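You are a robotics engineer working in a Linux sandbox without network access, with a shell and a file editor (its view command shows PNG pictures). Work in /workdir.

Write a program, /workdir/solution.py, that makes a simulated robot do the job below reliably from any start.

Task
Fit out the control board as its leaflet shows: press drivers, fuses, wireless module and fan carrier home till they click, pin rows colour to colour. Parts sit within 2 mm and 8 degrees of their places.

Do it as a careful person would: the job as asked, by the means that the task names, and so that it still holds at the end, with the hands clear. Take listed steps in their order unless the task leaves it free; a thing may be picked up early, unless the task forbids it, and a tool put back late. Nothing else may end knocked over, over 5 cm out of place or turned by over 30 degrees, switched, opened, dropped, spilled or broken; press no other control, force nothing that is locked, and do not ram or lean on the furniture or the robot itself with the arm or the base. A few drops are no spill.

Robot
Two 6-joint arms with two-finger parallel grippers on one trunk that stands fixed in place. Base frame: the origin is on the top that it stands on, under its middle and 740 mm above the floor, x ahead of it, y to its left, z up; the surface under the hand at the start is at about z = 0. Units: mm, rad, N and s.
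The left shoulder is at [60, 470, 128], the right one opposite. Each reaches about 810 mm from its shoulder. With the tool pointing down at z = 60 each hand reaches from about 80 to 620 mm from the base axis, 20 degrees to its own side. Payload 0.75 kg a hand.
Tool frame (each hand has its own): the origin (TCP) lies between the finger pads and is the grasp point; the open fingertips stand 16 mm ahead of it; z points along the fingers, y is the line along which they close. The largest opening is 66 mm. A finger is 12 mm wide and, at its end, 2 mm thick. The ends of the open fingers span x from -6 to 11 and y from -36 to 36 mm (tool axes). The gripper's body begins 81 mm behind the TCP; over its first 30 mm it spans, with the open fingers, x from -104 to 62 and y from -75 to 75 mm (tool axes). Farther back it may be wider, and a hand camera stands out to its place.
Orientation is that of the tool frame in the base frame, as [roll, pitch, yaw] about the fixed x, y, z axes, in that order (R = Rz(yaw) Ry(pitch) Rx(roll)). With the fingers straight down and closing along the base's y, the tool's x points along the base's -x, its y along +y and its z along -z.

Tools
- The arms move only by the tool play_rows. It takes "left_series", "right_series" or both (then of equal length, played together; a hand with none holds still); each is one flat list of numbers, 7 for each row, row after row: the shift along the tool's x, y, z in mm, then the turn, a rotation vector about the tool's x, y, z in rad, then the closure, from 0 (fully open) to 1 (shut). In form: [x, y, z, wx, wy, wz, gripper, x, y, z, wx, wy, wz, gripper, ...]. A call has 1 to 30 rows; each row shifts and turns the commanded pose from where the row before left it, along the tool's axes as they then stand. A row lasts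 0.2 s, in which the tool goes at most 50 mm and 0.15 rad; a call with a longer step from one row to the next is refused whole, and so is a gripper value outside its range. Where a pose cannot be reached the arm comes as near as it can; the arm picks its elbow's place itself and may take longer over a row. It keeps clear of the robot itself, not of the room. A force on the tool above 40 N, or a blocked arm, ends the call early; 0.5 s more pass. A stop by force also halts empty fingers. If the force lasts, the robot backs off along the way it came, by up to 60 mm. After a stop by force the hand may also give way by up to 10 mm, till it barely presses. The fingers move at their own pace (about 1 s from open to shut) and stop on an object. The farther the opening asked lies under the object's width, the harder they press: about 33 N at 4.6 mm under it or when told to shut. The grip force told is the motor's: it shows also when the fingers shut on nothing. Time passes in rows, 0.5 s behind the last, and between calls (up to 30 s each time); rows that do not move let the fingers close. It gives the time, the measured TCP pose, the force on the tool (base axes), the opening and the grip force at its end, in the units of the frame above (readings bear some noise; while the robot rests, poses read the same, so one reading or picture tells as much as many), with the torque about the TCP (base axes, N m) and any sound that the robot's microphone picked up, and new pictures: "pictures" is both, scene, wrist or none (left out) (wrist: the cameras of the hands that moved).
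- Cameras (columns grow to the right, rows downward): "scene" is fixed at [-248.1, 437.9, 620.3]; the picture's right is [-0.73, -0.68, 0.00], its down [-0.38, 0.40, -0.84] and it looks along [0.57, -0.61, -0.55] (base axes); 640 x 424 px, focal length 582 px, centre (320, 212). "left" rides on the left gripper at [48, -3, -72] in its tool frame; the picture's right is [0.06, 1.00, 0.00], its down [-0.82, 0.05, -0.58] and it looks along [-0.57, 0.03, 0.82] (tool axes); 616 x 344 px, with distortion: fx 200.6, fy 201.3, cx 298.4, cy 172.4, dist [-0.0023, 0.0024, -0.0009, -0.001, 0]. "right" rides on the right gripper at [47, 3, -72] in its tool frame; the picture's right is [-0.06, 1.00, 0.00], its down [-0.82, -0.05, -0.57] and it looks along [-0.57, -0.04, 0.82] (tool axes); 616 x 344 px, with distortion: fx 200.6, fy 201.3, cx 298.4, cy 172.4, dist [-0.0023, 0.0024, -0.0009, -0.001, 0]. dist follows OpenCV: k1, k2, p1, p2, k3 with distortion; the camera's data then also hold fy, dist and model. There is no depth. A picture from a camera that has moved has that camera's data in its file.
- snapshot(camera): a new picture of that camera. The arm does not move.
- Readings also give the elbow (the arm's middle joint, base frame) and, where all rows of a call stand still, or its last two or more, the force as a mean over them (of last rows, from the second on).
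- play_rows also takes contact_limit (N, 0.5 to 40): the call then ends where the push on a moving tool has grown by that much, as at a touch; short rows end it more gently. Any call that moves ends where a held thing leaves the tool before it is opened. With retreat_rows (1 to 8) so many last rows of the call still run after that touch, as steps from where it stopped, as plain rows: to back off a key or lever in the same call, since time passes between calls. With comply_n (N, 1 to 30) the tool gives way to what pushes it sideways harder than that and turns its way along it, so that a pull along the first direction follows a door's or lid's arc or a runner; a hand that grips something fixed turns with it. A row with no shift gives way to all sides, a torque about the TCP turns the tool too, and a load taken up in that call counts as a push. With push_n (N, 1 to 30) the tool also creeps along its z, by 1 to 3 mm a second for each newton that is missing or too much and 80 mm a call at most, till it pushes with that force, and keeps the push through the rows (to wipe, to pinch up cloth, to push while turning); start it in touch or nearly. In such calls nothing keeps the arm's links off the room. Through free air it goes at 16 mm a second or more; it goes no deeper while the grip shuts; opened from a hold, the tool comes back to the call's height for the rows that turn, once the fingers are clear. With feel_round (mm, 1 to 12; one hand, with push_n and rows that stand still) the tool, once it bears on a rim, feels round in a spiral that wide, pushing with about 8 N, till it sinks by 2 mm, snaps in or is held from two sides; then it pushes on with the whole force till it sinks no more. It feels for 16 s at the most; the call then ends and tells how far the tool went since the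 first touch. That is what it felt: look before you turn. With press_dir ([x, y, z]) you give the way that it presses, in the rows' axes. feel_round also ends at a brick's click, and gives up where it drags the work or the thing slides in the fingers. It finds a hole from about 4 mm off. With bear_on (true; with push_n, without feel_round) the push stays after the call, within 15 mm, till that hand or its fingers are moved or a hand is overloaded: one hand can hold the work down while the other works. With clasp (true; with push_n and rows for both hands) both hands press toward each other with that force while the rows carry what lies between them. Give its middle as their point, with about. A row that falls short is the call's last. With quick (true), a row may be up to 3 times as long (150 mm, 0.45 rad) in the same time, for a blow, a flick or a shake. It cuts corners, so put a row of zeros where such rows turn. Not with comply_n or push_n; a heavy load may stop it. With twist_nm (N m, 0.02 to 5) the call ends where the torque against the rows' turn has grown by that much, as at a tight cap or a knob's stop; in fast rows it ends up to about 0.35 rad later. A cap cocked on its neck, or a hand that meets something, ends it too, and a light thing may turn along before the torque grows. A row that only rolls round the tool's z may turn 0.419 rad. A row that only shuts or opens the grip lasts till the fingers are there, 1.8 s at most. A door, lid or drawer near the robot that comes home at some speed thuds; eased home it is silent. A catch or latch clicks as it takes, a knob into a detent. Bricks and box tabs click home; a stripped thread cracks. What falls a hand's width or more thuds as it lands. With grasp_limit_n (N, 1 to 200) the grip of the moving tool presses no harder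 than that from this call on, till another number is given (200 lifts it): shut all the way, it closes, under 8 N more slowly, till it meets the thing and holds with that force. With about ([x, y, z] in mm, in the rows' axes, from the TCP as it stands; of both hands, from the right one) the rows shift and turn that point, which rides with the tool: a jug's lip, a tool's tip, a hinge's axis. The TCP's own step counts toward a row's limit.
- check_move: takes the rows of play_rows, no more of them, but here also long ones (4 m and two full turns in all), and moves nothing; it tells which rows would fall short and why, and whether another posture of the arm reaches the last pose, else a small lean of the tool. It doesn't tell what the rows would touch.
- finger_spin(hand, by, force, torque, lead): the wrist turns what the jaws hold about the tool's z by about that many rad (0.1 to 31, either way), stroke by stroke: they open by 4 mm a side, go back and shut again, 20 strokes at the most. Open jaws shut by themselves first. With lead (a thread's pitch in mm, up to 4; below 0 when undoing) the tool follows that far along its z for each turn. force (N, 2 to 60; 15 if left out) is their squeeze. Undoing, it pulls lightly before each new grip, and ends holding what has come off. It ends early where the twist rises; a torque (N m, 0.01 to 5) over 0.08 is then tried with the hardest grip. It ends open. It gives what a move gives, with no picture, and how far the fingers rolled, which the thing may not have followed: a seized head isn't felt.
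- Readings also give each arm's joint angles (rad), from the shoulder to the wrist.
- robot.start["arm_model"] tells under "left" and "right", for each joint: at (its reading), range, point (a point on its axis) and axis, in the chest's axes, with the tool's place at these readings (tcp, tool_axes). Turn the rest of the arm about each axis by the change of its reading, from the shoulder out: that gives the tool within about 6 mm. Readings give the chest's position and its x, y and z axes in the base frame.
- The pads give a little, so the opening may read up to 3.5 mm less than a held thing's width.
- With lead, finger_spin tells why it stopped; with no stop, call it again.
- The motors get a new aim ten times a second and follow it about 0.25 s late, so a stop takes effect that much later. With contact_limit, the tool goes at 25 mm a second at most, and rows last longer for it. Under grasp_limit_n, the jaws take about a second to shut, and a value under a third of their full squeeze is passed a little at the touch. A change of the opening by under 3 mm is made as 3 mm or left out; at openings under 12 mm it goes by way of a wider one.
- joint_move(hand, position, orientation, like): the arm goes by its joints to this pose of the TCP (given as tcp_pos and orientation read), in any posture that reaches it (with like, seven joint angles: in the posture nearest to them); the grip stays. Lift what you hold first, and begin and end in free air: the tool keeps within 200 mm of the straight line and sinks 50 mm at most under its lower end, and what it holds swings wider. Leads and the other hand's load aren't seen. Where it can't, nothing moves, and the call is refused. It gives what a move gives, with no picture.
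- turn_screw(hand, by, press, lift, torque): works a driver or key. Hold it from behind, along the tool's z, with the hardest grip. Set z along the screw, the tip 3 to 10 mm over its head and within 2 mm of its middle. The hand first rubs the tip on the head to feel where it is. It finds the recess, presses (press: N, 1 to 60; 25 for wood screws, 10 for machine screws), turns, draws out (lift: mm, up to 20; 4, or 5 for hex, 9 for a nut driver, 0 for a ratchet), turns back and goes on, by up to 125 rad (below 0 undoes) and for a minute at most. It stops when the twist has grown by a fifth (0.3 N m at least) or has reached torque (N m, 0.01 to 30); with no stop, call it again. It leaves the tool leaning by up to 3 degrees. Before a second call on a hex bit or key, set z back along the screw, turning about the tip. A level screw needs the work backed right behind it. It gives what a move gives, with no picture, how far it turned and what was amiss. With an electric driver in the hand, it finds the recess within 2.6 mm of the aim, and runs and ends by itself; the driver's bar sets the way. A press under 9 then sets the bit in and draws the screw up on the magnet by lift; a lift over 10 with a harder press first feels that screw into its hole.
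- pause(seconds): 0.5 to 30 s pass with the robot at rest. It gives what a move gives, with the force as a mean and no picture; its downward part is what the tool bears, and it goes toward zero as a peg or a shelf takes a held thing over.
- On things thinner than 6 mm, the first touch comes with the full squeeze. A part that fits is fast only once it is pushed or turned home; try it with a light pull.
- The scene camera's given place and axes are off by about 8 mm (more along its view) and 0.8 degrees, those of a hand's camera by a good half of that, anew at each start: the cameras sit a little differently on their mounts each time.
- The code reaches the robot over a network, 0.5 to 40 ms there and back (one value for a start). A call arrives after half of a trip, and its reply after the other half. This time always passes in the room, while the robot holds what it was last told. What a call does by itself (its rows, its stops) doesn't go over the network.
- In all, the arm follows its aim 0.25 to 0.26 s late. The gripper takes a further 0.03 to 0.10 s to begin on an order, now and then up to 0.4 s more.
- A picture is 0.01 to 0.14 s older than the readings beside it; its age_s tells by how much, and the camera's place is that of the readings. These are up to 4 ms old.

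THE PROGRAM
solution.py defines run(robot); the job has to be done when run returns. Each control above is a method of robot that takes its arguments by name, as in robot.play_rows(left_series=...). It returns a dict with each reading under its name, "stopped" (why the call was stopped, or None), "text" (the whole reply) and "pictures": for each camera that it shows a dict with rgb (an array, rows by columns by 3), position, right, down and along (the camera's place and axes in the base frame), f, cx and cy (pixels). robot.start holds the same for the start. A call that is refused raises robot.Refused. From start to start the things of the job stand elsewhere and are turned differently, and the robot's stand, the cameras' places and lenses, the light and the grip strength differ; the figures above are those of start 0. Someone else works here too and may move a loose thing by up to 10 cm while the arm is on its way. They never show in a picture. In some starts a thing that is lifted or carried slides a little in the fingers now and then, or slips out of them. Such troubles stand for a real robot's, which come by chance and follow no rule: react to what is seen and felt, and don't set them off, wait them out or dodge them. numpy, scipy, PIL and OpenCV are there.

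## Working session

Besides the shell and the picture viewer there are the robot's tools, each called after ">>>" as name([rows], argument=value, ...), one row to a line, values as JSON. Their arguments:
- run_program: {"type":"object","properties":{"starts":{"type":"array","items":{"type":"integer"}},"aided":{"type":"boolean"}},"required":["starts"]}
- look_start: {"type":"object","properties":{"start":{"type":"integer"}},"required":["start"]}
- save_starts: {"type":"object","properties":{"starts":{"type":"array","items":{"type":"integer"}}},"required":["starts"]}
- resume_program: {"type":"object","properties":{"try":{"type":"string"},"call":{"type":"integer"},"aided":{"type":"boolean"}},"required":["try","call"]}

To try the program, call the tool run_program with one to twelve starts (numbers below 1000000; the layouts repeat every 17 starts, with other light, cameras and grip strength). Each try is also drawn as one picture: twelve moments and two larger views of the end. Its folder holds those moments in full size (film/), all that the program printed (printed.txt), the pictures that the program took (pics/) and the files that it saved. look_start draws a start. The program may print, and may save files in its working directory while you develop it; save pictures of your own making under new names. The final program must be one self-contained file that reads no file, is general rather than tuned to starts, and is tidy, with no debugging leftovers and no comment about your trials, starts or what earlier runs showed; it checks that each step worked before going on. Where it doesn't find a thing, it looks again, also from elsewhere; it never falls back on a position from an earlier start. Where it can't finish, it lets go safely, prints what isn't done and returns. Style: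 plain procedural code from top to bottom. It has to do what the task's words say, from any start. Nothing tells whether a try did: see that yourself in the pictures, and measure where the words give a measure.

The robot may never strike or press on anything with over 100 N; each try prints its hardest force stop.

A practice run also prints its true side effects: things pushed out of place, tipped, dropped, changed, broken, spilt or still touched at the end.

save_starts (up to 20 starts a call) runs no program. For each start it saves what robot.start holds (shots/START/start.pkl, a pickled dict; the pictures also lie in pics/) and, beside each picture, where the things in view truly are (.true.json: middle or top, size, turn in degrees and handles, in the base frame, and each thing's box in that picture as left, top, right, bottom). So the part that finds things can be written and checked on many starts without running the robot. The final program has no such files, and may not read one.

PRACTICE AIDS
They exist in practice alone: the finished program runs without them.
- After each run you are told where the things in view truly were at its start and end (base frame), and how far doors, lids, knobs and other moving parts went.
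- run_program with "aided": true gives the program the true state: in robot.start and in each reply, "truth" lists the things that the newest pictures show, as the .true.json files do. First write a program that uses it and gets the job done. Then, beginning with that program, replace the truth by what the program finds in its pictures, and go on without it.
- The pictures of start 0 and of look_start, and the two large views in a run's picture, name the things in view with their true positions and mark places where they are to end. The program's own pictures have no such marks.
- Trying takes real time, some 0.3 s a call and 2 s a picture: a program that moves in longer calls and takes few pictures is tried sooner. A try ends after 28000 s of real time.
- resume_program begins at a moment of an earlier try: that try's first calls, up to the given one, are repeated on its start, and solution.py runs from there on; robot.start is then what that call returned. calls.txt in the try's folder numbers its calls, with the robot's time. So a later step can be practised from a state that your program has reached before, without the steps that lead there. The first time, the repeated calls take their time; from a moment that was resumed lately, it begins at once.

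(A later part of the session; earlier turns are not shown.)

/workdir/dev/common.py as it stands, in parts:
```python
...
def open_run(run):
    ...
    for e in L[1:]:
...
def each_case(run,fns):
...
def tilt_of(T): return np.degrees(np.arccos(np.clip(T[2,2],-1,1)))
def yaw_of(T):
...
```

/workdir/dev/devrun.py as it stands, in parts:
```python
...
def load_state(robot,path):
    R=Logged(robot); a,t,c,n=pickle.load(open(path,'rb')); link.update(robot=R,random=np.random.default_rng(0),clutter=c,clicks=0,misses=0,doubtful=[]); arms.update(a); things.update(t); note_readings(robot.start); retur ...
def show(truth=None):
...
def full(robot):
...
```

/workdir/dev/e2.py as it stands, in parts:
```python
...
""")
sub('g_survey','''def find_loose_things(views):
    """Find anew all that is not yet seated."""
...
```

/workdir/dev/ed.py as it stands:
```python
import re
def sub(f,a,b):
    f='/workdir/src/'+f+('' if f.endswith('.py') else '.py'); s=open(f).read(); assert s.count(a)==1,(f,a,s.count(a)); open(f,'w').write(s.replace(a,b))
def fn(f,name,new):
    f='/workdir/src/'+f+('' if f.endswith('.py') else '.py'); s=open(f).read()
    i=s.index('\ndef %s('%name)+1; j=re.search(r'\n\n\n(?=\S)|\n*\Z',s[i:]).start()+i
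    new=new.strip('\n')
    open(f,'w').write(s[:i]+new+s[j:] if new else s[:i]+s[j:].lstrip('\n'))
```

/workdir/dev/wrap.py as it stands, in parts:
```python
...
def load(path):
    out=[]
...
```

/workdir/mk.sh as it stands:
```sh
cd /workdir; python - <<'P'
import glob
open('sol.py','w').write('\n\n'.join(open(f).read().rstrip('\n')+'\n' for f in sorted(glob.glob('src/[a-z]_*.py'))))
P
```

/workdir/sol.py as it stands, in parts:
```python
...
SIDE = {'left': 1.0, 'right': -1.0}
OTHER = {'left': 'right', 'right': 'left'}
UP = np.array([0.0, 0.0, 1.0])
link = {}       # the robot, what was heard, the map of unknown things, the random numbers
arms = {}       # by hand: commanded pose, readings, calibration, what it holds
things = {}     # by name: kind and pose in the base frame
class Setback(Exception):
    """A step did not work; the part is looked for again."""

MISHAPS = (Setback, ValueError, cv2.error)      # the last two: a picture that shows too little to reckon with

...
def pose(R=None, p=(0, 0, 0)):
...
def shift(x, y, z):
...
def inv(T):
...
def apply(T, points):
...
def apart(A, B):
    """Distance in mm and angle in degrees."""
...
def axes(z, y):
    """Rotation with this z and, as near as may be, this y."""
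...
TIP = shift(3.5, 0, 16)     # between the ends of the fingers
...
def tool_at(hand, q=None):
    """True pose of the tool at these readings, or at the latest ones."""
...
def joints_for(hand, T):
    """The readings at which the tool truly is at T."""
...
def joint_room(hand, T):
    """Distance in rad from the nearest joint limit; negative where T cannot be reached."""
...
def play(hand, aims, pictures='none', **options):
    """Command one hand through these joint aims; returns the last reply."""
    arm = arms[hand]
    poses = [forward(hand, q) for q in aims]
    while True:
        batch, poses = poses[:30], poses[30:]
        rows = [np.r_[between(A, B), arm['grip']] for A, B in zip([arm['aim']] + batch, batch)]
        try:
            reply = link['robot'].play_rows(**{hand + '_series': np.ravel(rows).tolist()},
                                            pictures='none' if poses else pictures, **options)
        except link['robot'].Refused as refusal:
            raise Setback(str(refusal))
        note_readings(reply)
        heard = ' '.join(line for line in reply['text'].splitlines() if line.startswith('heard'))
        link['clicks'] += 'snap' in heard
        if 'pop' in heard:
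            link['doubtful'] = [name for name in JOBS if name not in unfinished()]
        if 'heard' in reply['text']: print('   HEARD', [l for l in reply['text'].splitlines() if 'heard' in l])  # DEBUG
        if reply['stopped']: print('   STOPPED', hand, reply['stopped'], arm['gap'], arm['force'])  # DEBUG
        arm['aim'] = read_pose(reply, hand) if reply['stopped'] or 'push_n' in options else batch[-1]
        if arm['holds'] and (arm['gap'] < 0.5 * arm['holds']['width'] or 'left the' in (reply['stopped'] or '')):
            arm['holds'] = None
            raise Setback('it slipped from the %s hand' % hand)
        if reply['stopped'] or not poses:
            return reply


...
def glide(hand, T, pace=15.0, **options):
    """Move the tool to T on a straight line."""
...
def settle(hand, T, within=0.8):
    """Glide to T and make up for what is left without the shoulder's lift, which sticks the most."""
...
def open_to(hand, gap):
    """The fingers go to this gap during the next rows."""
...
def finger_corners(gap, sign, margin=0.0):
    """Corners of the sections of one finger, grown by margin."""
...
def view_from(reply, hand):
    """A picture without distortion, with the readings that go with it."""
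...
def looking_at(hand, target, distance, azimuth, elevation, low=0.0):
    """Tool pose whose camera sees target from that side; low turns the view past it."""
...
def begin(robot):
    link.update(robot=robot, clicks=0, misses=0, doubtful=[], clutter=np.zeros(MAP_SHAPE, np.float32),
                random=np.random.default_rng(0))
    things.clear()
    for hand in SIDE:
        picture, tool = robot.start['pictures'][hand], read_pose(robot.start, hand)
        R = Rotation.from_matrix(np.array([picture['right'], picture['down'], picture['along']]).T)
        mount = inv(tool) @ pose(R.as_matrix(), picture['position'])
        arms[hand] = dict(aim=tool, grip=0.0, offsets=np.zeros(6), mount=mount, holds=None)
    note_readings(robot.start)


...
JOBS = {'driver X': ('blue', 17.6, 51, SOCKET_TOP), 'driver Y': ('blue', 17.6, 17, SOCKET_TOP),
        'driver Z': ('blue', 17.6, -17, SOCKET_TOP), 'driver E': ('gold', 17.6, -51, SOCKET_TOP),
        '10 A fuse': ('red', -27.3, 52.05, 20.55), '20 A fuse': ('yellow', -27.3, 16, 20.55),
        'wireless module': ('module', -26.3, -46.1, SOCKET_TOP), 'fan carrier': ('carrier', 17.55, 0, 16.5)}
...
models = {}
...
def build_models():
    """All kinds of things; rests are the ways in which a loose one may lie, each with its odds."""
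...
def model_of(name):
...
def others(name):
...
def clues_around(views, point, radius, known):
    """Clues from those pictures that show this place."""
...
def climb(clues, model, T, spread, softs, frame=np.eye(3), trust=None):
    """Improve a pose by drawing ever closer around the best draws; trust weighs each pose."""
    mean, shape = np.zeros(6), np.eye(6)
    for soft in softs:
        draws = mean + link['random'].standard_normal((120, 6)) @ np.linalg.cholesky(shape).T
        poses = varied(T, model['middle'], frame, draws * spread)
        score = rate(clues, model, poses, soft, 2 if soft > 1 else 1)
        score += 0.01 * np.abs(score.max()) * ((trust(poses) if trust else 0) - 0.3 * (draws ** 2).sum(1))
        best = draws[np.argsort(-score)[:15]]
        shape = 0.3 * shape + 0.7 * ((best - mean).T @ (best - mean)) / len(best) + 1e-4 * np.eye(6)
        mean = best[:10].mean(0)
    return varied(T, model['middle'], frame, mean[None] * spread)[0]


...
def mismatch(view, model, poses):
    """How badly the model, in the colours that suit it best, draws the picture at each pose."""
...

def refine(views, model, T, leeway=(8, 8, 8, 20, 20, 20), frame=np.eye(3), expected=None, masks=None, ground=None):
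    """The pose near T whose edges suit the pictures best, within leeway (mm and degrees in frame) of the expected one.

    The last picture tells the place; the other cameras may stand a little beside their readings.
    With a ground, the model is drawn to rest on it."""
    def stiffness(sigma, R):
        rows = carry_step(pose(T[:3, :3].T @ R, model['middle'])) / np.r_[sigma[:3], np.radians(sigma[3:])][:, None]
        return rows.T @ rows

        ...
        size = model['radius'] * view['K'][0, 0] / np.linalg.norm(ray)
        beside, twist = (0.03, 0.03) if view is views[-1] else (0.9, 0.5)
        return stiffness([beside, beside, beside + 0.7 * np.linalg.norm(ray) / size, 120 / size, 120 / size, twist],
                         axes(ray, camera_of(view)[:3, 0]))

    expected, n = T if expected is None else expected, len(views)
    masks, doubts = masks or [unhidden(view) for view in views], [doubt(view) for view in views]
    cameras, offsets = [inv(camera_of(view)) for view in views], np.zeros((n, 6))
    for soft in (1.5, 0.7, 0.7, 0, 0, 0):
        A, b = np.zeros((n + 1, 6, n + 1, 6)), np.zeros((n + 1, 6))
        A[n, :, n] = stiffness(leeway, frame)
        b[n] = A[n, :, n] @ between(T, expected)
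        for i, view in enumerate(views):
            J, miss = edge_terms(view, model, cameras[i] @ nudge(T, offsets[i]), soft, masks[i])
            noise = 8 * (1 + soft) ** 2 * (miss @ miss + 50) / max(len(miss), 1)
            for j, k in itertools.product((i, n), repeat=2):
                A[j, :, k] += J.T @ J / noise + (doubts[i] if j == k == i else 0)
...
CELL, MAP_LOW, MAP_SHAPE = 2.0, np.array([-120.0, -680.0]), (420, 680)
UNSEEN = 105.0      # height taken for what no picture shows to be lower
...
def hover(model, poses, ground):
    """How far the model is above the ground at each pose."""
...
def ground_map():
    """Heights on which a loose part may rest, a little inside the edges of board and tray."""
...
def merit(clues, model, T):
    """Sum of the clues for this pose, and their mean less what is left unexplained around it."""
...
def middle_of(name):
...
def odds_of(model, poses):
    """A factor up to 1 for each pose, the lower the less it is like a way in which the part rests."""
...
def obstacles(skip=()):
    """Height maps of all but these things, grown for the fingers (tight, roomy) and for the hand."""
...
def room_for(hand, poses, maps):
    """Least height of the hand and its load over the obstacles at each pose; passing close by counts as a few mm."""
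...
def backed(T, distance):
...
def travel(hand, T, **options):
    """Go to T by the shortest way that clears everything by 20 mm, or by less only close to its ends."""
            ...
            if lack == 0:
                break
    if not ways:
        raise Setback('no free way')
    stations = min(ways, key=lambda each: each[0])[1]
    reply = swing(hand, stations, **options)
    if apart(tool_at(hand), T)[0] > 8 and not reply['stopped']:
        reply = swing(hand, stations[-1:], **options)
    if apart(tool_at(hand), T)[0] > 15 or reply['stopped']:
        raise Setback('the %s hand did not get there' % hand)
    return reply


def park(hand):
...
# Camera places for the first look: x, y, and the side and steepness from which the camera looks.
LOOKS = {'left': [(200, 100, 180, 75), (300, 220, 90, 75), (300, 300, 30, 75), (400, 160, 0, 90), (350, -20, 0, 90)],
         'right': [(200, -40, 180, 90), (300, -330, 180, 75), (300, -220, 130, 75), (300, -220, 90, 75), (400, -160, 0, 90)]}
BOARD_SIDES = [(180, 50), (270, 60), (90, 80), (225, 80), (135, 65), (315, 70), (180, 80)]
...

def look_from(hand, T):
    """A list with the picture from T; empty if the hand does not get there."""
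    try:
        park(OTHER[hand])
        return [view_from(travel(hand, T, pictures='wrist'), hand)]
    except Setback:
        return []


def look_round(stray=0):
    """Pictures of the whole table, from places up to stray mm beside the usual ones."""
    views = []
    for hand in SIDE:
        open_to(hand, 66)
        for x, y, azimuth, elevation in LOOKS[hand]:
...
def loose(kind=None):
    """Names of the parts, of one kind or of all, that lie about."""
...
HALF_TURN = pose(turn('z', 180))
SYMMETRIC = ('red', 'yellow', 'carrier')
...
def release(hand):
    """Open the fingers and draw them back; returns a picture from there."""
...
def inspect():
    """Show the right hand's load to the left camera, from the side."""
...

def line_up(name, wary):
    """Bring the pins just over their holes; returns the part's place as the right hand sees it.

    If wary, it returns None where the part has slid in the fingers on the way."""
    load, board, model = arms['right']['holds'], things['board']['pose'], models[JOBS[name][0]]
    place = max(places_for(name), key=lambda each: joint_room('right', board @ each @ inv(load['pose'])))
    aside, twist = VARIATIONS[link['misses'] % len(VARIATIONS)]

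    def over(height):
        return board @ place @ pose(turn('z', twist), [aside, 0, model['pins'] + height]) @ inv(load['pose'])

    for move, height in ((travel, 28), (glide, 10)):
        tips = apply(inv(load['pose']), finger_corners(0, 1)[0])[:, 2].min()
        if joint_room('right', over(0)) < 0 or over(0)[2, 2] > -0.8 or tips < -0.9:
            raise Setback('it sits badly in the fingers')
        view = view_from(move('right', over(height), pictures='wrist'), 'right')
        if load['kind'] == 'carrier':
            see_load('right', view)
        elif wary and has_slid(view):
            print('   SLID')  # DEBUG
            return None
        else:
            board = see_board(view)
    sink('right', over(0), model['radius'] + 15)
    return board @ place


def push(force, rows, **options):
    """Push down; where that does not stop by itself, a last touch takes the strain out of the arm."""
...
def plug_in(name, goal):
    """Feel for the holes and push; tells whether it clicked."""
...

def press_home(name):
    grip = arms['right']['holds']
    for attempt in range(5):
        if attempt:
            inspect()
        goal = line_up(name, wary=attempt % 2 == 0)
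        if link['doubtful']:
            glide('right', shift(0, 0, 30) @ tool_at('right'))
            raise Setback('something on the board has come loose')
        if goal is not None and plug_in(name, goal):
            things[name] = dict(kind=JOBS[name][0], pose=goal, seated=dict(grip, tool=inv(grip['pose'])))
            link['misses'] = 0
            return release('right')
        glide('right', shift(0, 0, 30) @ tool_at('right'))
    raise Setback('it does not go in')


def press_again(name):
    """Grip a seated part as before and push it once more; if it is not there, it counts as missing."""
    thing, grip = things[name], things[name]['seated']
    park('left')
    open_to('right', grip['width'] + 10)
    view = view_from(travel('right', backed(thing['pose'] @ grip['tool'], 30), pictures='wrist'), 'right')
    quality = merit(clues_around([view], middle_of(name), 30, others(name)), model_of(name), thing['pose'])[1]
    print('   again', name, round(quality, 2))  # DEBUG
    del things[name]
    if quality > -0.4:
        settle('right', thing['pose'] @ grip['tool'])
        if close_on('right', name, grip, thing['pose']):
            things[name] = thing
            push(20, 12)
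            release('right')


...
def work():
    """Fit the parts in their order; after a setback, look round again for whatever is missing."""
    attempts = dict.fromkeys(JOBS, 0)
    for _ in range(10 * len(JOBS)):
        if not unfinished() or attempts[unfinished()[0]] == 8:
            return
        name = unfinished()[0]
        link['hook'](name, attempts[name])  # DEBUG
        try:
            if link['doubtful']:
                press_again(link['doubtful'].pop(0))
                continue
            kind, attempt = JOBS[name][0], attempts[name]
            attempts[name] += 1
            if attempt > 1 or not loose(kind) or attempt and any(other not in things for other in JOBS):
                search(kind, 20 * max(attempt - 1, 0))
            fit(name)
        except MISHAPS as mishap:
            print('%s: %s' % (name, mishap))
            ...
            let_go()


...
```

```bash
cd /workdir/dev && cp -r ../src ../src_028 && python - <<'E'
from ed import *
sub('a_base',"doubtful=[], clutter=np.zeros(MAP_SHAPE, np.float32),\n                random","doubtful=[], blocked=[], clutter=np.full(MAP_SHAPE, UNSEEN, np.float32),\n                random")
sub('g_survey',"""LOOKS = {'left': [(200, 100, 180, 75), (300, 220, 90, 75), (300, 300, 30, 75), (400, 160, 0, 90), (350, -20, 0, 90)],
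""","""LOOKS = {'left': [(200, 100, 180, 75), (250, 440, 180, 65), (300, 220, 90, 75), (300, 300, 30, 75), (400, 160, 0, 90),
                  (350, -20, 0, 90)],
""")
fn('g_survey','look_from','''
def look_from(hand, T):
    """A list with the picture from T; empty if the hand does not get there, or has met something near there before."""
    if any(apart(T, U)[0] < 100 for U in link['blocked']):
        return []
    try:
        park(OTHER[hand])
        return [view_from(travel(hand, T, pictures='wrist'), hand)]
    except Bump:
        link['blocked'].append(T)
    except Setback:
        pass
    return []
''')
sub('a_base','''MISHAPS = (''','''class Bump(Setback):
    """A hand has met something on its way."""


MISHAPS = (''')
sub('f_plan','''    if apart(tool_at(hand), T)[0] > 15 or reply['stopped']:
''','''    if reply['stopped']:
        glide(hand, shift(0, 0, 40) @ tool_at(hand))
        raise Bump('the %s hand has met something' % hand)
    if apart(tool_at(hand), T)[0] > 15:
''')
fn('h_work','press_again','''
def press_on(name):
    """Push a seated part once more, with the fingertips on its top; where that is not at its height, it is loose."""
    top = things[name]['pose'] @ shift(0, 0, model_of(name)['boxes'][:, 5].max())
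    tool = max((top @ pose(axes(-UP, [0, sign, 0]), 2.5 * UP) @ inv(TIP) for sign in (1, -1)),
               key=lambda each: joint_room('right', each))
    park('left')
    open_to('right', 4)
    travel('right', backed(tool, 20))
    settle('right', tool)
    push(15, 10)
    height = (inv(top) @ tool_at('right') @ TIP)[2, 3]
    print('   pressed on', name, (inv(top) @ tool_at('right') @ TIP)[:3, 3].round(1))  # DEBUG
    glide('right', backed(tool_at('right'), 35))
    if abs(height) > 4:
        del things[name]
        raise Setback('the %s is not in its place' % name)
''')
fn('h_work','press_home','''
def press_home(name):
    """Line the part up and push till it clicks; where the fingers may have borne on the socket, press it once more."""
    for attempt in range(5):
        if attempt:
            inspect()
        goal = line_up(name, wary=attempt % 2 == 0)
        if link['doubtful']:
            glide('right', shift(0, 0, 30) @ tool_at('right'))
            raise Setback('something on the board has come loose')
        if goal is not None and plug_in(name, goal):
            things[name], link['misses'] = dict(kind=JOBS[name][0], pose=goal, seated=True), 0
            if fingertip_height() < 2.5:
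                link['doubtful'].append(name)
            return release('right')
        glide('right', shift(0, 0, 30) @ tool_at('right'))
    raise Setback('it does not go in')
''')
sub('h_work','''def line_up(name, wary):''','''def fingertip_height():
    """How far the right hand's fingers stay above the underside of its load."""
    return apply(inv(arms['right']['holds']['pose']), finger_corners(0, 1)[0])[:, 2].min()


def line_up(name, wary):''')
sub('h_work','''        tips = apply(inv(load['pose']), finger_corners(0, 1)[0])[:, 2].min()
        if joint_room('right', over(0)) < 0 or over(0)[2, 2] > -0.8 or tips < -0.9:''','''        if joint_room('right', over(0)) < 0 or over(0)[2, 2] > -0.8 or fingertip_height() < -0.9:''')
sub('h_work',"press_again(link['doubtful'].pop(0))","press_on(link['doubtful'].pop(0))")
E
sed -i 's/doubtful=\[\]); arms/doubtful=[],blocked=[]); arms/' devrun.py; cd ..; sh mk.sh; cd dev; python - <<'E'
from common import *
L,V=open_run('028_start172')
for x in (220,250,280):
  T=looking_at('left',(x,440,250),0,180,65); print(T[:3,3],joint_room('left',T),joints_for('left',T))
build_models()
for h in SIDE:
  arms[h]['gap']=66
  for x,y,a,e in LOOKS[h]: print(h,room_for(h,[looking_at(h,(x,y,250),0,a,e)],obstacles()))
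E
cat r1.txt r2.txt
```

```text
[254.43 442.4  171.14] 0.5549701506009803 [ 0.12 -0.4   2.17  0.02  1.55  0.12]
[284.43 442.4  171.14] 0.5713747852233648 [ 0.11 -0.3   2.09  0.02  1.53  0.1 ]
[314.43 442.4  171.14] 0.5770571262262196 [ 0.1  -0.2   2.    0.02  1.52  0.09]
left [45.78]
left [50.1]
left [45.78]
left [45.78]
left [44.95]
left [44.95]
right [45.56]
right [46.63]
right [46.63]
right [46.63]
right [45.56]
028_start175
028_start173
028_start171
024_start32
028_start174
028_start172
028_start170
024_start29
024_start25
```

```bash
cd /workdir/dev && cat > t57.py <<'E'
from common import *
build_models()
D=load('cands0.pkl')+load('cands1.pkl')
def truth_R(t):
    return t
def label(d,x):
    """is this candidate the right way up and turned right, by the truth"""
    t=d['truth']; T=x['pose']; dt=abs(tilt_of(T)-t['tilt'])
    return dt
import collections
print(len(D),sum(d['truth'] is None for d in D))
for d in D:
    if d['truth'] and d['old']:
        T=d['old']['pose']; t=d['truth']
        dy=(yaw_of(T)-t['yaw']+180)%360-180
        if abs(tilt_of(T)-t['tilt'])>8 or (abs(dy)>8 and not(d['kind'] in SYMMETRIC and abs(abs(dy)-180)<8)): print(d['run'],d['n'],d['kind'],t['tilt'],round(tilt_of(T)),t['yaw'],round(yaw_of(T)),round(d['old']['quality'],2))
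E
sleep 420; cat r1.txt r2.txt | wc -l; python t57.py | head -80
```

```text
33
672 3
028_start175 24 blue 101 102 -45.0 -135 0.49
028_start173 57 blue 101 102 66.0 156 0.49
028_start173 313 yellow 180 12 42.0 -137 0.02
028_start173 415 yellow 180 90 42.0 60 0.11
028_start173 416 yellow 180 0 42.0 -138 0.28
028_start173 417 yellow 180 0 42.0 -137 0.32
024_start26 55 blue 101 105 64.0 77 0.45
024_start26 85 blue 101 102 8.0 98 0.48
024_start26 120 gold 118 102 -127.0 -127 0.5
024_start22 25 blue 101 102 -157.0 44 0.44
024_start22 41 blue 101 92 -151.0 -85 0.54
024_start22 107 blue 101 99 134.0 124 0.1
021_start15 70 blue 101 101 -150.0 -141 0.6
021_start15 103 blue 101 103 -155.0 -136 0.61
021_start15 115 blue 101 104 -170.0 179 0.56
021_start15 159 blue 101 101 150.0 -30 0.6
021_start15 161 blue 101 99 150.0 176 0.6
020_start1 25 blue 101 102 -100.0 -11 0.5
020_start1 27 blue 101 102 -100.0 -11 0.6
020_start1 35 blue 101 101 -175.0 5 0.48
020_start1 66 blue 101 102 -100.0 -12 0.53
020_start1 67 blue 101 102 -100.0 -11 0.59
020_start1 80 blue 101 102 -100.0 -11 0.59
020_start1 81 blue 101 101 -100.0 80 0.43
020_start1 82 blue 101 101 -100.0 80 0.45
020_start1 130 blue 101 102 -149.0 -138 0.59
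019_start6 57 blue 101 102 139.0 -130 0.57
024_start19 25 blue 101 102 -90.0 0 0.43
024_start19 26 blue 101 101 -90.0 91 0.38
024_start19 27 blue 101 101 -90.0 91 0.39
020_start9 24 blue 101 101 158.0 -23 0.41
020_start9 25 blue 101 101 158.0 -23 0.48
020_start9 61 blue 101 102 64.0 154 0.49
020_start9 92 blue 101 102 8.0 97 0.43
019_start3 188 yellow 180 90 42.0 -138 0.32
019_start14 26 blue 101 101 102.0 93 0.54
019_start14 159 gold 13 0 -39.0 142 0.31
019_start14 160 gold 13 0 -39.0 142 0.33
```

```bash
cd /workdir/dev && cat > t57.py <<'E'
from common import *
build_models()
D=[d for d in load('cands0.pkl')+load('cands1.pkl') if d['truth']]
def err(kind,A,B):
    m=shift(*models[kind]['middle'])
    return min((apart(A@m,B@m@H) for H in ([np.eye(4),HALF_TURN] if kind in SYMMETRIC else [np.eye(4)])),key=lambda x:x[1])
E=[]
for d in D:
    t=d['truth']; C=d['C']
    if d['old'] and abs(tilt_of(d['old']['pose'])-t['tilt'])<8 and d['old']['quality']>0.2: d['ref']=d['old']['pose']; d['how']='old'
    else:
        ok=[x for x in C if abs(tilt_of(x['pose'])-t['tilt'])<6]
        if not ok: print('no ref',d['run'],d['n'],d['kind'],t['tilt']); continue
        d['ref']=min(ok,key=lambda x:x['mm'].sum())['pose']; d['how']='mm'
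    for x in C:
        x['err']=err(d['kind'],d['ref'],x['pose']); x['near']=apart(x['pose'],d['before'])[1]<20
    E.append(d)
pickle.dump(E,open('labelled.pkl','wb'))
print(len(E),[(d['run'],d['n']) for d in E if d['how']=='mm'])
E
python t57.py; cat > t58.py <<'E'
from common import *
import collections
E=pickle.load(open('labelled.pkl','rb'))
def choose(d,mu,before,types,nsel,bonus=0.04,rest=True,raw=1.0):
    C=[x for x in d['C'] if x['type'] in types and (x['src']!='before' or before) and (x['src']!='rest' or rest)]
    ranks=sorted({x['rank'] for x in C if x['rank']>=0})[:nsel]
    C=[x for x in C if x['rank'] in ranks or x['rank']<0]
    odds=np.array([(1 if x['type'][0]=='L' or x['uneven'] else 0.8)*(raw if x['type'][1]=='0' else 1)*(x['odds']+x['rest']/200)+bonus*before*x['near'] for x in C])
    tot=np.array([x['merit'][0] for x in C]); mm=np.array([x['mm'].sum() for x in C])
    return C[(tot*odds**np.sign(tot)-mu*mm).argmax()]
def ev(show=False,**k):
    bad=[];e=[]
    for d in E:
        x=choose(d,**k); e.append(x['err'])
        if x['err'][0]>2.0 or x['err'][1]>12: bad.append((d['run'][1:3]+'_'+d['run'][9:],d['n'],d['kind'],x['type'],tuple(np.round(x['err']).astype(int).tolist())))
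    print(k,len(bad),sum(b[4][1]>25 for b in bad),np.median(e,0).round(2),np.percentile(e,90,0).round(2),collections.Counter(choose(d,**k)['type'] for d in E))
    if show: print('    ',bad)
if __name__=='__main__':
  for before in (0,1):
    ev(mu=0,before=before,types=['L1','F1'],nsel=3,rest=False,show=True)
    for mu in (0,0.1,0.2,0.3,0.5,1):
        ev(mu=mu,before=before,types=['L1','F1','L0'],nsel=7,show=mu==0.3)
E
python t58.py
```

```text
no ref 028_start173 314 yellow 180
no ref 028_start173 415 yellow 180
no ref 028_start173 416 yellow 180
666 [('028_start173', 124), ('028_start173', 238), ('028_start173', 263), ('028_start173', 288), ('028_start173', 313), ('028_start173', 344), ('028_start173', 372), ('028_start173', 417), ('028_start173', 451), ('024_start26', 120), ('024_start22', 41), ('024_start22', 105), ('024_start22', 106), ('024_start22', 107), ('020_start4', 54), ('024_start19', 256), ('021_start13', 237), ('020_start2', 35), ('019_start3', 188), ('019_start14', 159), ('019_start14', 160)]
{'mu': 0, 'before': 0, 'types': ['L1', 'F1'], 'nsel': 3, 'rest': False} 35 33 [0.04 0.04] [0.23 0.34] Counter({'L1': 635, 'F1': 31})
     [('28_175', 24, 'blue', 'L1', (4, 90)), ('28_175', 148, 'gold', 'L1', (1, 180)), ('28_173', 124, 'gold', 'L1', (8, 89)), ('28_173', 238, 'yellow', 'L1', (7, 90)), ('28_173', 263, 'yellow', 'L1', (8, 91)), ('28_173', 288, 'yellow', 'L1', (7, 91)), ('28_173', 313, 'yellow', 'L1', (9, 89)), ('28_173', 344, 'yellow', 'L1', (7, 91)), ('28_173', 372, 'yellow', 'L1', (6, 90)), ('28_173', 417, 'yellow', 'L1', (3, 180)), ('24_32', 116, 'blue', 'L1', (0, 180)), ('24_26', 55, 'blue', 'L1', (4, 87)), ('24_26', 120, 'gold', 'L1', (1, 17)), ('24_22', 25, 'blue', 'F1', (0, 179)), ('24_22', 41, 'blue', 'L1', (3, 90)), ('24_22', 79, 'blue', 'L1',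 (0, 180)), ('21_15', 161, 'blue', 'L1', (1, 176)), ('20_8', 208, 'yellow', 'L1', (3, 1)), ('20_1', 35, 'blue', 'L1', (0, 180)), ('20_1', 130, 'blue', 'L1', (2, 88)), ('28_174', 120, 'blue', 'L1', (0, 180)), ('24_19', 66, 'blue', 'L1', (0, 180)), ('24_19', 67, 'blue', 'L1', (1, 180)), ('24_19', 97, 'blue', 'L1', (2, 179)), ('24_19', 98, 'blue', 'L1', (0, 180)), ('24_19', 256, 'module', 'L1', (25, 89)), ('21_13', 237, 'yellow', 'L1', (61, 90)), ('20_9', 25, 'blue', 'L1', (0, 180)), ('20_2', 35, 'blue', 'L1', (6, 78)), ('19_7', 62, 'blue', 'L1', (0, 180)), ('19_3', 188, 'yellow', 'L1', (7, 90)), ('19_3', 238, 'yellow', 'F1', (3, 110)), ('19_14', 26, 'blue', 'L1', (3, 91)), ('19_14', 159, 'gold', 'L1', (2, 179)), ('19_14', 160, 'gold', 'L1', (1, 179))]
{'mu': 0, 'before': 0, 'types': ['L1', 'F1', 'L0'], 'nsel': 7} 55 42 [0.47 0.71] [1.41 3.5 ] Counter({'L0': 605, 'L1': 54, 'F1': 7})
{'mu': 0.1, 'before': 0, 'types': ['L1', 'F1', 'L0'], 'nsel': 7} 40 33 [0.39 0.5 ] [1.22 2.28] Counter({'L0': 486, 'L1': 162, 'F1': 18})
{'mu': 0.2, 'before': 0, 'types': ['L1', 'F1', 'L0'], 'nsel': 7} 39 32 [0.32 0.39] [1.14 2.13] Counter({'L0': 423, 'L1': 223, 'F1': 20})
{'mu': 0.3, 'before': 0, 'types': ['L1', 'F1', 'L0'], 'nsel': 7} 39 32 [0.26 0.33] [1.14 1.98] Counter({'L0': 398, 'L1': 246, 'F1': 22})
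     [('28_175', 24, 'blue', 'L0', (3, 90)), ('28_173', 57, 'blue', 'L0', (3, 90)), ('28_173', 417, 'yellow', 'L0', (2, 180)), ('24_26', 55, 'blue', 'L0', (2, 6)), ('24_26', 85, 'blue', 'L0', (3, 90)), ('24_26', 120, 'gold', 'F1', (0, 180)), ('24_22', 25, 'blue', 'L0', (1, 176)), ('24_22', 41, 'blue', 'L0', (0, 180)), ('24_22', 79, 'blue', 'L0', (2, 1)), ('21_15', 52, 'blue', 'L0', (1, 180)), ('21_12', 298, 'module', 'L0', (2, 0)), ('20_4', 237, 'red', 'L0', (1, 12)), ('20_1', 25, 'blue', 'L0', (3, 90)), ('20_1', 27, 'blue', 'L0', (3, 90)), ('20_1', 35, 'blue', 'L0', (2, 180)), ('20_1', 66, 'blue', 'L0', (3, 90)), ('20_1', 67, 'blue', 'L0', (3, 90)), ('20_1', 80, 'blue', 'L0', (3, 90)), ('20_1', 81, 'blue', 'L0', (2, 180)), ('20_1', 82, 'blue', 'L0', (2, 180)), ('19_6', 57, 'blue', 'L0', (3, 90)), ('28_174', 116, 'blue', 'L0', (1, 179)), ('28_174', 120, 'blue', 'L1', (0, 180)), ('24_19', 25, 'blue', 'L0', (4, 90)), ('24_19', 26, 'blue', 'L0', (3, 180)), ('24_19', 27, 'blue', 'L0', (2, 180)), ('24_19', 67, 'blue', 'L0', (1, 180)), ('24_19', 98, 'blue', 'L0', (2, 1)), ('24_19', 256, 'module', 'L0', (22, 101)), ('21_13', 237, 'yellow', 'F1', (11, 54)), ('20_9', 24, 'blue', 'L0', (2, 180)), ('20_9', 25, 'blue', 'L0', (1, 180)), ('20_9', 61, 'blue', 'L0', (3, 90)), ('20_9', 92, 'blue', 'L0', (3, 90)), ('20_2', 35, 'blue', 'F1', (5, 20)), ('19_7', 98, 'blue', 'L0', (1, 180)), ('19_3', 238, 'yellow', 'L0', (1, 180)), ('19_3', 275, 'module', 'L0', (2, 18)), ('19_14', 160, 'gold', 'L1', (1, 179))]
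{'mu': 0.5, 'before': 0, 'types': ['L1', 'F1', 'L0'], 'nsel': 7} 38 33 [0.23 0.27] [1.05 1.98] Counter({'L0': 367, 'L1': 271, 'F1': 28})
{'mu': 1, 'before': 0, 'types': ['L1', 'F1', 'L0'], 'nsel': 7} 47 42 [0.21 0.27] [1.05 2.58] Counter({'L0': 334, 'L1': 293, 'F1': 39})
{'mu': 0, 'before': 1, 'types': ['L1', 'F1'], 'nsel': 3, 'rest': False} 24 23 [0.03 0.04] [0.18 0.28] Counter({'L1': 633, 'F1': 33})
     [('28_175', 24, 'blue', 'L1', (4, 90)), ('28_173', 124, 'gold', 'L1', (8, 89)), ('28_173', 238, 'yellow', 'L1', (7, 90)), ('28_173', 263, 'yellow', 'L1', (8, 91)), ('28_173', 288, 'yellow', 'L1', (7, 91)), ('28_173', 313, 'yellow', 'L1', (9, 89)), ('28_173', 344, 'yellow', 'L1', (7, 91)), ('28_173', 372, 'yellow', 'L1', (6, 90)), ('28_173', 417, 'yellow', 'L1', (3, 180)), ('24_26', 55, 'blue', 'L1', (4, 87)), ('24_26', 120, 'gold', 'L1', (1, 179)), ('24_22', 25, 'blue', 'F1', (0, 179)), ('24_22', 41, 'blue', 'F1', (2, 175)), ('21_15', 161, 'blue', 'L1', (1, 176)), ('20_8', 208, 'yellow', 'L1', (3, 1)), ('20_1', 35, 'blue', 'L1', (0, 180)), ('19_6', 57, 'blue', 'L1', (2, 90)), ('24_19', 256, 'module', 'L1', (25, 89)), ('21_13', 237, 'yellow', 'L1', (61, 90)), ('20_2', 35, 'blue', 'L1', (6, 78)), ('19_3', 188, 'yellow', 'L1', (7, 90)), ('19_14', 26, 'blue', 'L1', (3, 91)), ('19_14', 159, 'gold', 'L1', (2, 179)), ('19_14', 160, 'gold', 'L1', (1, 179))]
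{'mu': 0, 'before': 1, 'types': ['L1', 'F1', 'L0'], 'nsel': 7} 50 39 [0.47 0.75] [1.4  3.09] Counter({'L0': 601, 'L1': 57, 'F1': 8})
{'mu': 0.1, 'before': 1, 'types': ['L1', 'F1', 'L0'], 'nsel': 7} 37 30 [0.38 0.52] [1.16 2.21] Counter({'L0': 494, 'L1': 153, 'F1': 19})
{'mu': 0.2, 'before': 1, 'types': ['L1', 'F1', 'L0'], 'nsel': 7} 35 28 [0.31 0.4 ] [1.13 1.98] Counter({'L0': 429, 'L1': 216, 'F1': 21})
{'mu': 0.3, 'before': 1, 'types': ['L1', 'F1', 'L0'], 'nsel': 7} 34 27 [0.27 0.34] [1.12 1.87] Counter({'L0': 394, 'L1': 249, 'F1': 23})
     [('28_175', 24, 'blue', 'L0', (3, 90)), ('28_173', 57, 'blue', 'L0', (3, 90)), ('28_173', 417, 'yellow', 'L0', (1, 180)), ('24_26', 55, 'blue', 'L0', (2, 6)), ('24_26', 85, 'blue', 'L0', (3, 90)), ('24_26', 120, 'gold', 'F1', (0, 180)), ('24_22', 25, 'blue', 'L0', (1, 176)), ('24_22', 41, 'blue', 'L0', (0, 180)), ('24_22', 79, 'blue', 'L0', (2, 1)), ('21_12', 298, 'module', 'L0', (2, 0)), ('20_4', 237, 'red', 'L0', (1, 12)), ('20_1', 25, 'blue', 'L0', (3, 90)), ('20_1', 27, 'blue', 'L0', (3, 90)), ('20_1', 35, 'blue', 'L0', (2, 180)), ('20_1', 66, 'blue', 'L0', (3, 90)), ('20_1', 67, 'blue', 'L0', (3, 90)), ('20_1', 80, 'blue', 'L0', (3, 90)), ('20_1', 81, 'blue', 'L0', (2, 180)), ('20_1', 82, 'blue', 'L0', (2, 180)), ('19_6', 57, 'blue', 'L0', (3, 90)), ('24_19', 25, 'blue', 'L0', (4, 90)), ('24_19', 26, 'blue', 'L0', (3, 180)), ('24_19', 27, 'blue', 'L0', (2, 180)), ('24_19', 98, 'blue', 'L0', (2, 0)), ('24_19', 256, 'module', 'L0', (22, 101)), ('21_13', 237, 'yellow', 'F1', (11, 54)), ('20_9', 24, 'blue', 'L0', (2, 180)), ('20_9', 25, 'blue', 'L0', (1, 180)), ('20_9', 61, 'blue', 'L0', (3, 90)), ('20_9', 92, 'blue', 'L0', (3, 90)), ('20_2', 35, 'blue', 'F1', (5, 20)), ('19_3', 238, 'yellow', 'L0', (1, 180)), ('19_3', 275, 'module',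 'L0', (2, 18)), ('19_14', 160, 'gold', 'L1', (1, 179))]
{'mu': 0.5, 'before': 1, 'types': ['L1', 'F1', 'L0'], 'nsel': 7} 34 28 [0.24 0.3 ] [1.09 1.84] Counter({'L0': 368, 'L1': 268, 'F1': 30})
{'mu': 1, 'before': 1, 'types': ['L1', 'F1', 'L0'], 'nsel': 7} 40 34 [0.22 0.27] [1.06 2.23] Counter({'L0': 337, 'L1': 284, 'F1': 45})
```

```bash
cd /workdir/dev && cat > t58.py <<'E'
from common import *
import collections
build_models()
E=pickle.load(open('labelled.pkl','rb'))
for d in E:
    t=d['truth']
    for x in d['C']:
        T=x['pose']; dy=abs((yaw_of(T)-t['yaw']+180)%360-180)
        if d['kind'] in SYMMETRIC: dy=min(dy,180-dy)
        x['flip']=abs(tilt_of(T)-t['tilt'])<12 and dy>150 and x['err'][0]<7
        x['ok']=abs(tilt_of(T)-t['tilt'])<12 and dy<30 and x['err'][0]<7
print('none ok',[(d['run'],d['n'],d['kind'],d['truth']['tilt']) for d in E if not any(x['ok'] for x in d['C'])])
E=[d for d in E if any(x['ok'] for x in d['C'])]
def choose(d,mu,before,types,nsel,bonus=0.04,rest=True,raw=1.0,smin=0,rel=0):
    C=[x for x in d['C'] if x['type'] in types and (x['src']!='before' or before) and (x['src']!='rest' or rest) and x['s']>=smin]
    ranks=sorted({x['rank'] for x in C if x['rank']>=0})[:nsel]
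    C=[x for x in C if x['rank'] in ranks or x['rank']<0]
    odds=np.array([(1 if x['type'][0]=='L' or x['uneven'] else 0.8)*(raw if x['type'][1]=='0' else 1)*(x['odds']+x['rest']/200)+bonus*before*x['near'] for x in C])
    tot=np.array([x['merit'][0] for x in C]); mm=np.array([x['mm'].sum() for x in C])
    return C[(tot*odds**np.sign(tot)-mu*mm).argmax()]
def ev(show=False,**k):
    bad=[];e=[];fl=0
    for d in E:
        x=choose(d,**k)
        if x['ok']: e.append(x['err'])
        elif x['flip']: fl+=1
        else: bad.append((d['run'][1:3]+'_'+d['run'][9:],d['n'],d['kind'],x['type'],d['truth']['tilt'],round(tilt_of(x['pose']))))
    print(k,'bad',len(bad),'flip',fl,np.median(e,0).round(2),np.percentile(e,90,0).round(2),dict(collections.Counter(choose(d,**k)['type'] for d in E)))
    if show: print('    ',bad)
if __name__=='__main__':
  for before in (0,1):
    ev(mu=0,before=before,types=['L1','F1'],nsel=3,rest=False,show=True)
    for mu in (0,0.1,0.2,0.3,0.5,1):
        ev(mu=mu,before=before,types=['L1','F1','L0'],nsel=7,raw=0.9,show=mu==0.3)
    for nsel in (3,4,5): ev(mu=0.3,before=before,types=['L1','F1','L0'],nsel=nsel,raw=0.9)
    ev(mu=0.3,before=before,types=['L1','F1'],nsel=7)
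    ev(mu=0.3,before=before,types=['L1','F1','L0'],nsel=7,raw=0.9,rest=False)
    for smin in (0.6,0.7,0.8): ev(mu=0.3,before=before,types=['L1','F1','L0'],nsel=7,raw=0.9,smin=smin)
E
python t58.py
```

```text
none ok [('028_start173', 124, 'gold', 101)]Traceback (most recent call last):
  File "/workdir/dev/t58.py", line 32, in <module>
    ev(mu=0,before=before,types=['L1','F1'],nsel=3,rest=False,show=True)
    ~~^^^^^^^^^^^^^^^^^^^^^^^^^^^^^^^^^^^^^^^^^^^^^^^^^^^^^^^^^^^^^^^^^^
  File "/workdir/dev/t58.py", line 24, in ev
    x=choose(d,**k)
  File "/workdir/dev/t58.py", line 20, in choose
    return C[(tot*odds**np.sign(tot)-mu*mm).argmax()]
             ~~~~~~~~~~~~~~~~~~~~~~~~~~~~~~~~~~~~~^^
ValueError: attempt to get argmax of an empty sequence
```

```bash
cd /workdir/dev && sed -i "s/ and x\['s'\]>=smin\]/ and (x['s']>=smin or x['rank']<=0)]/; s/    C=\[x for x in C if x\['rank'\] in ranks or x\['rank'\]<0\]/    C=[x for x in C if x['rank'] in ranks or x['rank']<0] or d['C'][:1]/; s/smin=0,rel/smin=-1e9,rel/" t58.py && python t58.py
```

```text
none ok [('028_start173', 124, 'gold', 101)]
{'mu': 0, 'before': 0, 'types': ['L1', 'F1'], 'nsel': 3, 'rest': False} bad 30 flip 17 [0.03 0.04] [0.16 0.22] {'L1': 632, 'F1': 31, 'L0': 2}
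     [('28_173', 57, 'blue', 'L1', 101, 102), ('28_173', 238, 'yellow', 'L1', 180, 90), ('28_173', 263, 'yellow', 'L1', 180, 90), ('28_173', 288, 'yellow', 'L1', 180, 90), ('28_173', 313, 'yellow', 'L1', 180, 90), ('28_173', 344, 'yellow', 'L1', 180, 90), ('28_173', 372, 'yellow', 'L1', 180, 90), ('28_173', 417, 'yellow', 'L1', 180, 0), ('24_26', 55, 'blue', 'L1', 101, 102), ('24_26', 85, 'blue', 'L1', 101, 102), ('24_26', 120, 'gold', 'L1', 118, 102), ('24_22', 26, 'blue', 'F1', 101, 101), ('24_22', 41, 'blue', 'L1', 101, 102), ('20_1', 25, 'blue', 'L1', 101, 102), ('20_1', 27, 'blue', 'L1', 101, 102), ('20_1', 66, 'blue', 'L1', 101, 102), ('20_1', 67, 'blue', 'L1', 101, 102), ('20_1', 80, 'blue', 'L1', 101, 102), ('20_1', 130, 'blue', 'L1', 101, 102), ('19_6', 57, 'blue', 'L1', 101, 102), ('24_19', 25, 'blue', 'L1', 101, 102), ('24_19', 256, 'module', 'L1', 0, 88), ('20_9', 61, 'blue', 'L1', 101, 102), ('20_9', 92, 'blue', 'L1', 101, 102), ('20_2', 35, 'blue', 'L0', 101, 180), ('19_3', 188, 'yellow', 'L1', 180, 90), ('19_3', 238, 'yellow', 'F1', 180, 70), ('19_14', 26, 'blue', 'L1', 101, 102), ('19_14', 159, 'gold', 'L1', 13, 0), ('19_14', 160, 'gold', 'L1', 13, 0)]
{'mu': 0, 'before': 0, 'types': ['L1', 'F1', 'L0'], 'nsel': 7, 'raw': 0.9} bad 17 flip 6 [0.04 0.04] [0.63 0.59] {'L0': 77, 'L1': 567, 'F1': 21}
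{'mu': 0.1, 'before': 0, 'types': ['L1', 'F1', 'L0'], 'nsel': 7, 'raw': 0.9} bad 11 flip 5 [0.04 0.05] [0.9  0.75] {'L0': 91, 'L1': 547, 'F1': 27}
{'mu': 0.2, 'before': 0, 'types': ['L1', 'F1', 'L0'], 'nsel': 7, 'raw': 0.9} bad 7 flip 6 [0.04 0.05] [0.87 0.92] {'L0': 119, 'L1': 518, 'F1': 28}
{'mu': 0.3, 'before': 0, 'types': ['L1', 'F1', 'L0'], 'nsel': 7, 'raw': 0.9} bad 7 flip 10 [0.04 0.05] [0.86 1.03] {'L0': 132, 'L1': 502, 'F1': 31}
     [('28_173', 417, 'yellow', 'L0', 180, 0), ('24_22', 26, 'blue', 'F1', 101, 101), ('24_19', 256, 'module', 'L1', 0, 88), ('21_13', 237, 'yellow', 'F1', 90, 138), ('20_2', 35, 'blue', 'L1', 101, 180), ('19_3', 238, 'yellow', 'L0', 180, 0), ('19_14', 160, 'gold', 'L1', 13, 0)]
{'mu': 0.5, 'before': 0, 'types': ['L1', 'F1', 'L0'], 'nsel': 7, 'raw': 0.9} bad 7 flip 16 [0.05 0.06] [0.87 1.26] {'L0': 163, 'L1': 466, 'F1': 36}
{'mu': 1, 'before': 0, 'types': ['L1', 'F1', 'L0'], 'nsel': 7, 'raw': 0.9} bad 9 flip 32 [0.05 0.07] [0.87 1.33] {'L0': 192, 'F1': 46, 'L1': 427}
{'mu': 0.3, 'before': 0, 'types': ['L1', 'F1', 'L0'], 'nsel': 3, 'raw': 0.9} bad 15 flip 9 [0.04 0.05] [0.87 1.03] {'L0': 132, 'L1': 499, 'F1': 34}
{'mu': 0.3, 'before': 0, 'types': ['L1', 'F1', 'L0'], 'nsel': 4, 'raw': 0.9} bad 12 flip 9 [0.04 0.05] [0.87 1.03] {'L0': 131, 'L1': 500, 'F1': 34}
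{'mu': 0.3, 'before': 0, 'types': ['L1', 'F1', 'L0'], 'nsel': 5, 'raw': 0.9} bad 9 flip 9 [0.04 0.05] [0.86 1.03] {'L0': 132, 'L1': 501, 'F1': 32}
{'mu': 0.3, 'before': 0, 'types': ['L1', 'F1'], 'nsel': 7} bad 30 flip 22 [0.03 0.04] [0.18 0.25] {'L1': 614, 'F1': 51}
{'mu': 0.3, 'before': 0, 'types': ['L1', 'F1', 'L0'], 'nsel': 7, 'raw': 0.9, 'rest': False} bad 10 flip 9 [0.04 0.05] [0.89 1.03] {'L0': 134, 'L1': 500, 'F1': 31}
{'mu': 0.3, 'before': 0, 'types': ['L1', 'F1', 'L0'], 'nsel': 7, 'raw': 0.9, 'smin': 0.6} bad 7 flip 9 [0.04 0.05] [0.87 1.02] {'L0': 132, 'L1': 503, 'F1': 30}
{'mu': 0.3, 'before': 0, 'types': ['L1', 'F1', 'L0'], 'nsel': 7, 'raw': 0.9, 'smin': 0.7} bad 8 flip 9 [0.04 0.05] [0.86 1.01] {'L0': 132, 'L1': 502, 'F1': 31}
{'mu': 0.3, 'before': 0, 'types': ['L1', 'F1', 'L0'], 'nsel': 7, 'raw': 0.9, 'smin': 0.8} bad 9 flip 9 [0.04 0.05] [0.87 1.02] {'L0': 132, 'L1': 501, 'F1': 32}
{'mu': 0, 'before': 1, 'types': ['L1', 'F1'], 'nsel': 3, 'rest': False} bad 28 flip 9 [0.03 0.04] [0.13 0.21] {'L1': 632, 'F1': 33}
     [('28_173', 57, 'blue', 'L1', 101, 102), ('28_173', 238, 'yellow', 'L1', 180, 90), ('28_173', 263, 'yellow', 'L1', 180, 90), ('28_173', 288, 'yellow', 'L1', 180, 90), ('28_173', 313, 'yellow', 'L1', 180, 90), ('28_173', 344, 'yellow', 'L1', 180, 90), ('28_173', 372, 'yellow', 'L1', 180, 90), ('28_173', 417, 'yellow', 'L1', 180, 0), ('24_26', 55, 'blue', 'L1', 101, 102), ('24_26', 85, 'blue', 'L1', 101, 102), ('24_26', 120, 'gold', 'L1', 118, 102), ('24_22', 26, 'blue', 'F1', 101, 101), ('24_22', 41, 'blue', 'F1', 101, 93), ('20_1', 25, 'blue', 'L1', 101, 102), ('20_1', 27, 'blue', 'L1', 101, 102), ('20_1', 66, 'blue', 'L1', 101, 102), ('20_1', 67, 'blue', 'L1', 101, 102), ('20_1', 80, 'blue', 'L1', 101, 102), ('24_19', 25, 'blue', 'L1', 101, 102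), ('24_19', 256, 'module', 'L1', 0, 88), ('21_13', 237, 'yellow', 'L1', 90, 90), ('20_9', 61, 'blue', 'L1', 101, 102), ('20_9', 92, 'blue', 'L1', 101, 102), ('20_2', 35, 'blue', 'L1', 101, 101), ('19_3', 188, 'yellow', 'L1', 180, 90), ('19_14', 26, 'blue', 'L1', 101, 102), ('19_14', 159, 'gold', 'L1', 13, 0), ('19_14', 160, 'gold', 'L1', 13, 0)]
{'mu': 0, 'before': 1, 'types': ['L1', 'F1', 'L0'], 'nsel': 7, 'raw': 0.9} bad 17 flip 2 [0.03 0.04] [0.71 0.55] {'L0': 77, 'L1': 566, 'F1': 22}
{'mu': 0.1, 'before': 1, 'types': ['L1', 'F1', 'L0'], 'nsel': 7, 'raw': 0.9} bad 10 flip 2 [0.03 0.04] [0.9  0.66] {'L0': 88, 'L1': 547, 'F1': 30}
{'mu': 0.2, 'before': 1, 'types': ['L1', 'F1', 'L0'], 'nsel': 7, 'raw': 0.9} bad 7 flip 2 [0.04 0.05] [0.9  0.88] {'L0': 117, 'L1': 519, 'F1': 29}
{'mu': 0.3, 'before': 1, 'types': ['L1', 'F1', 'L0'], 'nsel': 7, 'raw': 0.9} bad 7 flip 2 [0.04 0.05] [0.89 1.08] {'L0': 130, 'L1': 502, 'F1': 33}
     [('28_173', 417, 'yellow', 'L0', 180, 0), ('24_22', 26, 'blue', 'F1', 101, 101), ('24_19', 256, 'module', 'L1', 0, 88), ('21_13', 237, 'yellow', 'F1', 90, 138), ('20_2', 35, 'blue', 'L1', 101, 180), ('19_3', 238, 'yellow', 'L0', 180, 0), ('19_14', 160, 'gold', 'L1', 13, 0)]
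{'mu': 0.5, 'before': 1, 'types': ['L1', 'F1', 'L0'], 'nsel': 7, 'raw': 0.9} bad 5 flip 2 [0.04 0.06] [0.9 1.3] {'L0': 153, 'L1': 475, 'F1': 37}
{'mu': 1, 'before': 1, 'types': ['L1', 'F1', 'L0'], 'nsel': 7, 'raw': 0.9} bad 9 flip 22 [0.05 0.07] [0.89 1.48] {'L0': 189, 'F1': 51, 'L1': 425}
{'mu': 0.3, 'before': 1, 'types': ['L1', 'F1', 'L0'], 'nsel': 3, 'raw': 0.9} bad 14 flip 2 [0.04 0.05] [0.89 1.05] {'L0': 129, 'L1': 502, 'F1': 34}
{'mu': 0.3, 'before': 1, 'types': ['L1', 'F1', 'L0'], 'nsel': 4, 'raw': 0.9} bad 12 flip 2 [0.04 0.05] [0.89 1.05] {'L0': 128, 'L1': 502, 'F1': 35}
{'mu': 0.3, 'before': 1, 'types': ['L1', 'F1', 'L0'], 'nsel': 5, 'raw': 0.9} bad 9 flip 2 [0.04 0.05] [0.89 1.09] {'L0': 129, 'L1': 501, 'F1': 35}
{'mu': 0.3, 'before': 1, 'types': ['L1', 'F1'], 'nsel': 7} bad 25 flip 9 [0.03 0.04] [0.16 0.27] {'L1': 609, 'F1': 56}
{'mu': 0.3, 'before': 1, 'types': ['L1', 'F1', 'L0'], 'nsel': 7, 'raw': 0.9, 'rest': False} bad 11 flip 2 [0.04 0.05] [0.9  1.05] {'L0': 130, 'L1': 502, 'F1': 33}
{'mu': 0.3, 'before': 1, 'types': ['L1', 'F1', 'L0'], 'nsel': 7, 'raw': 0.9, 'smin': 0.6} bad 7 flip 2 [0.04 0.05] [0.89 1.05] {'L0': 131, 'L1': 502, 'F1': 32}
{'mu': 0.3, 'before': 1, 'types': ['L1', 'F1', 'L0'], 'nsel': 7, 'raw': 0.9, 'smin': 0.7} bad 8 flip 2 [0.04 0.05] [0.89 1.05] {'L0': 130, 'L1': 501, 'F1': 34}
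{'mu': 0.3, 'before': 1, 'types': ['L1', 'F1', 'L0'], 'nsel': 7, 'raw': 0.9, 'smin': 0.8} bad 9 flip 2 [0.04 0.05] [0.89 1.05] {'L0': 130, 'L1': 501, 'F1': 34}
```

```bash
cd /workdir/dev && python - <<'E'
from ed import *
sub('d_fit',"expected=None, masks=None, ground=None):","expected=None, masks=None, ground=None,\n           softs=(1.5, 0.7, 0.7, 0, 0, 0)):")
sub('d_fit',"    for soft in (1.5, 0.7, 0.7, 0, 0, 0):","    for soft in softs:")
E
cd ..; sh mk.sh; cd dev; cat > t59.py <<'E'
from t58 import *
part=int(sys.argv[1]); res={}
runs=sorted({d['run'] for d in E})[part::2]
for run in runs:
    ds={d['n']:d for d in E if d['run']==run}
    for c,(name,views),L in each_case(run,['relocate']):
        if c['n'] not in ds or ds[c['n']]['name']!=name: continue
        d=ds[c['n']]; model=models[d['kind']]; clues=clues_around(views,middle_of(name),36,others(name)); ground=ground_map(); new=[]
        for x in d['C']:
            if x['type'] in('L0','F0') and x['s']>0.6:
                for ty,softs in (('2',(0.7,0,0,0)),('3',(0,0,0,0))):
                    U=refine(views,model,x['pose'],(8, 8, 0.7, 0.3, 0.3, 20),softs=softs) if x['type']=='L0' else refine(views,model,x['pose'],ground=ground,softs=softs)
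                    h=hover(model,U[None],ground)[0]
                    new.append(dict(x,type=x['type'][0]+ty,pose=U,merit=merit(clues,model,U),odds=odds_of(model,U[None])[0],rest=-min((h/0.8)**2,25),hover=h))
        C=[x for x in d['C'] if x['s']>0.6]+new
        if not C: continue
        mm=np.array([mismatch(v,model,[x['pose'] for x in C]) for v in views])
        for x,m in zip(C,mm.T): x['mm']=m
        res[run,c['n']]=dict(d,C=C)
pickle.dump(list(res.values()),open(f'more{part}.pkl','wb'))
E
(timeout 570 python t59.py 0 > r1.txt 2>&1 &) ; timeout 570 python t59.py 1; sleep 5; cat r1.txt; ls -la more*.pkl
```

```text
none ok [('028_start173', 124, 'gold', 101)]
-rw-r--r-- 1 agent agent 5734922 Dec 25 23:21 more1.pkl
```

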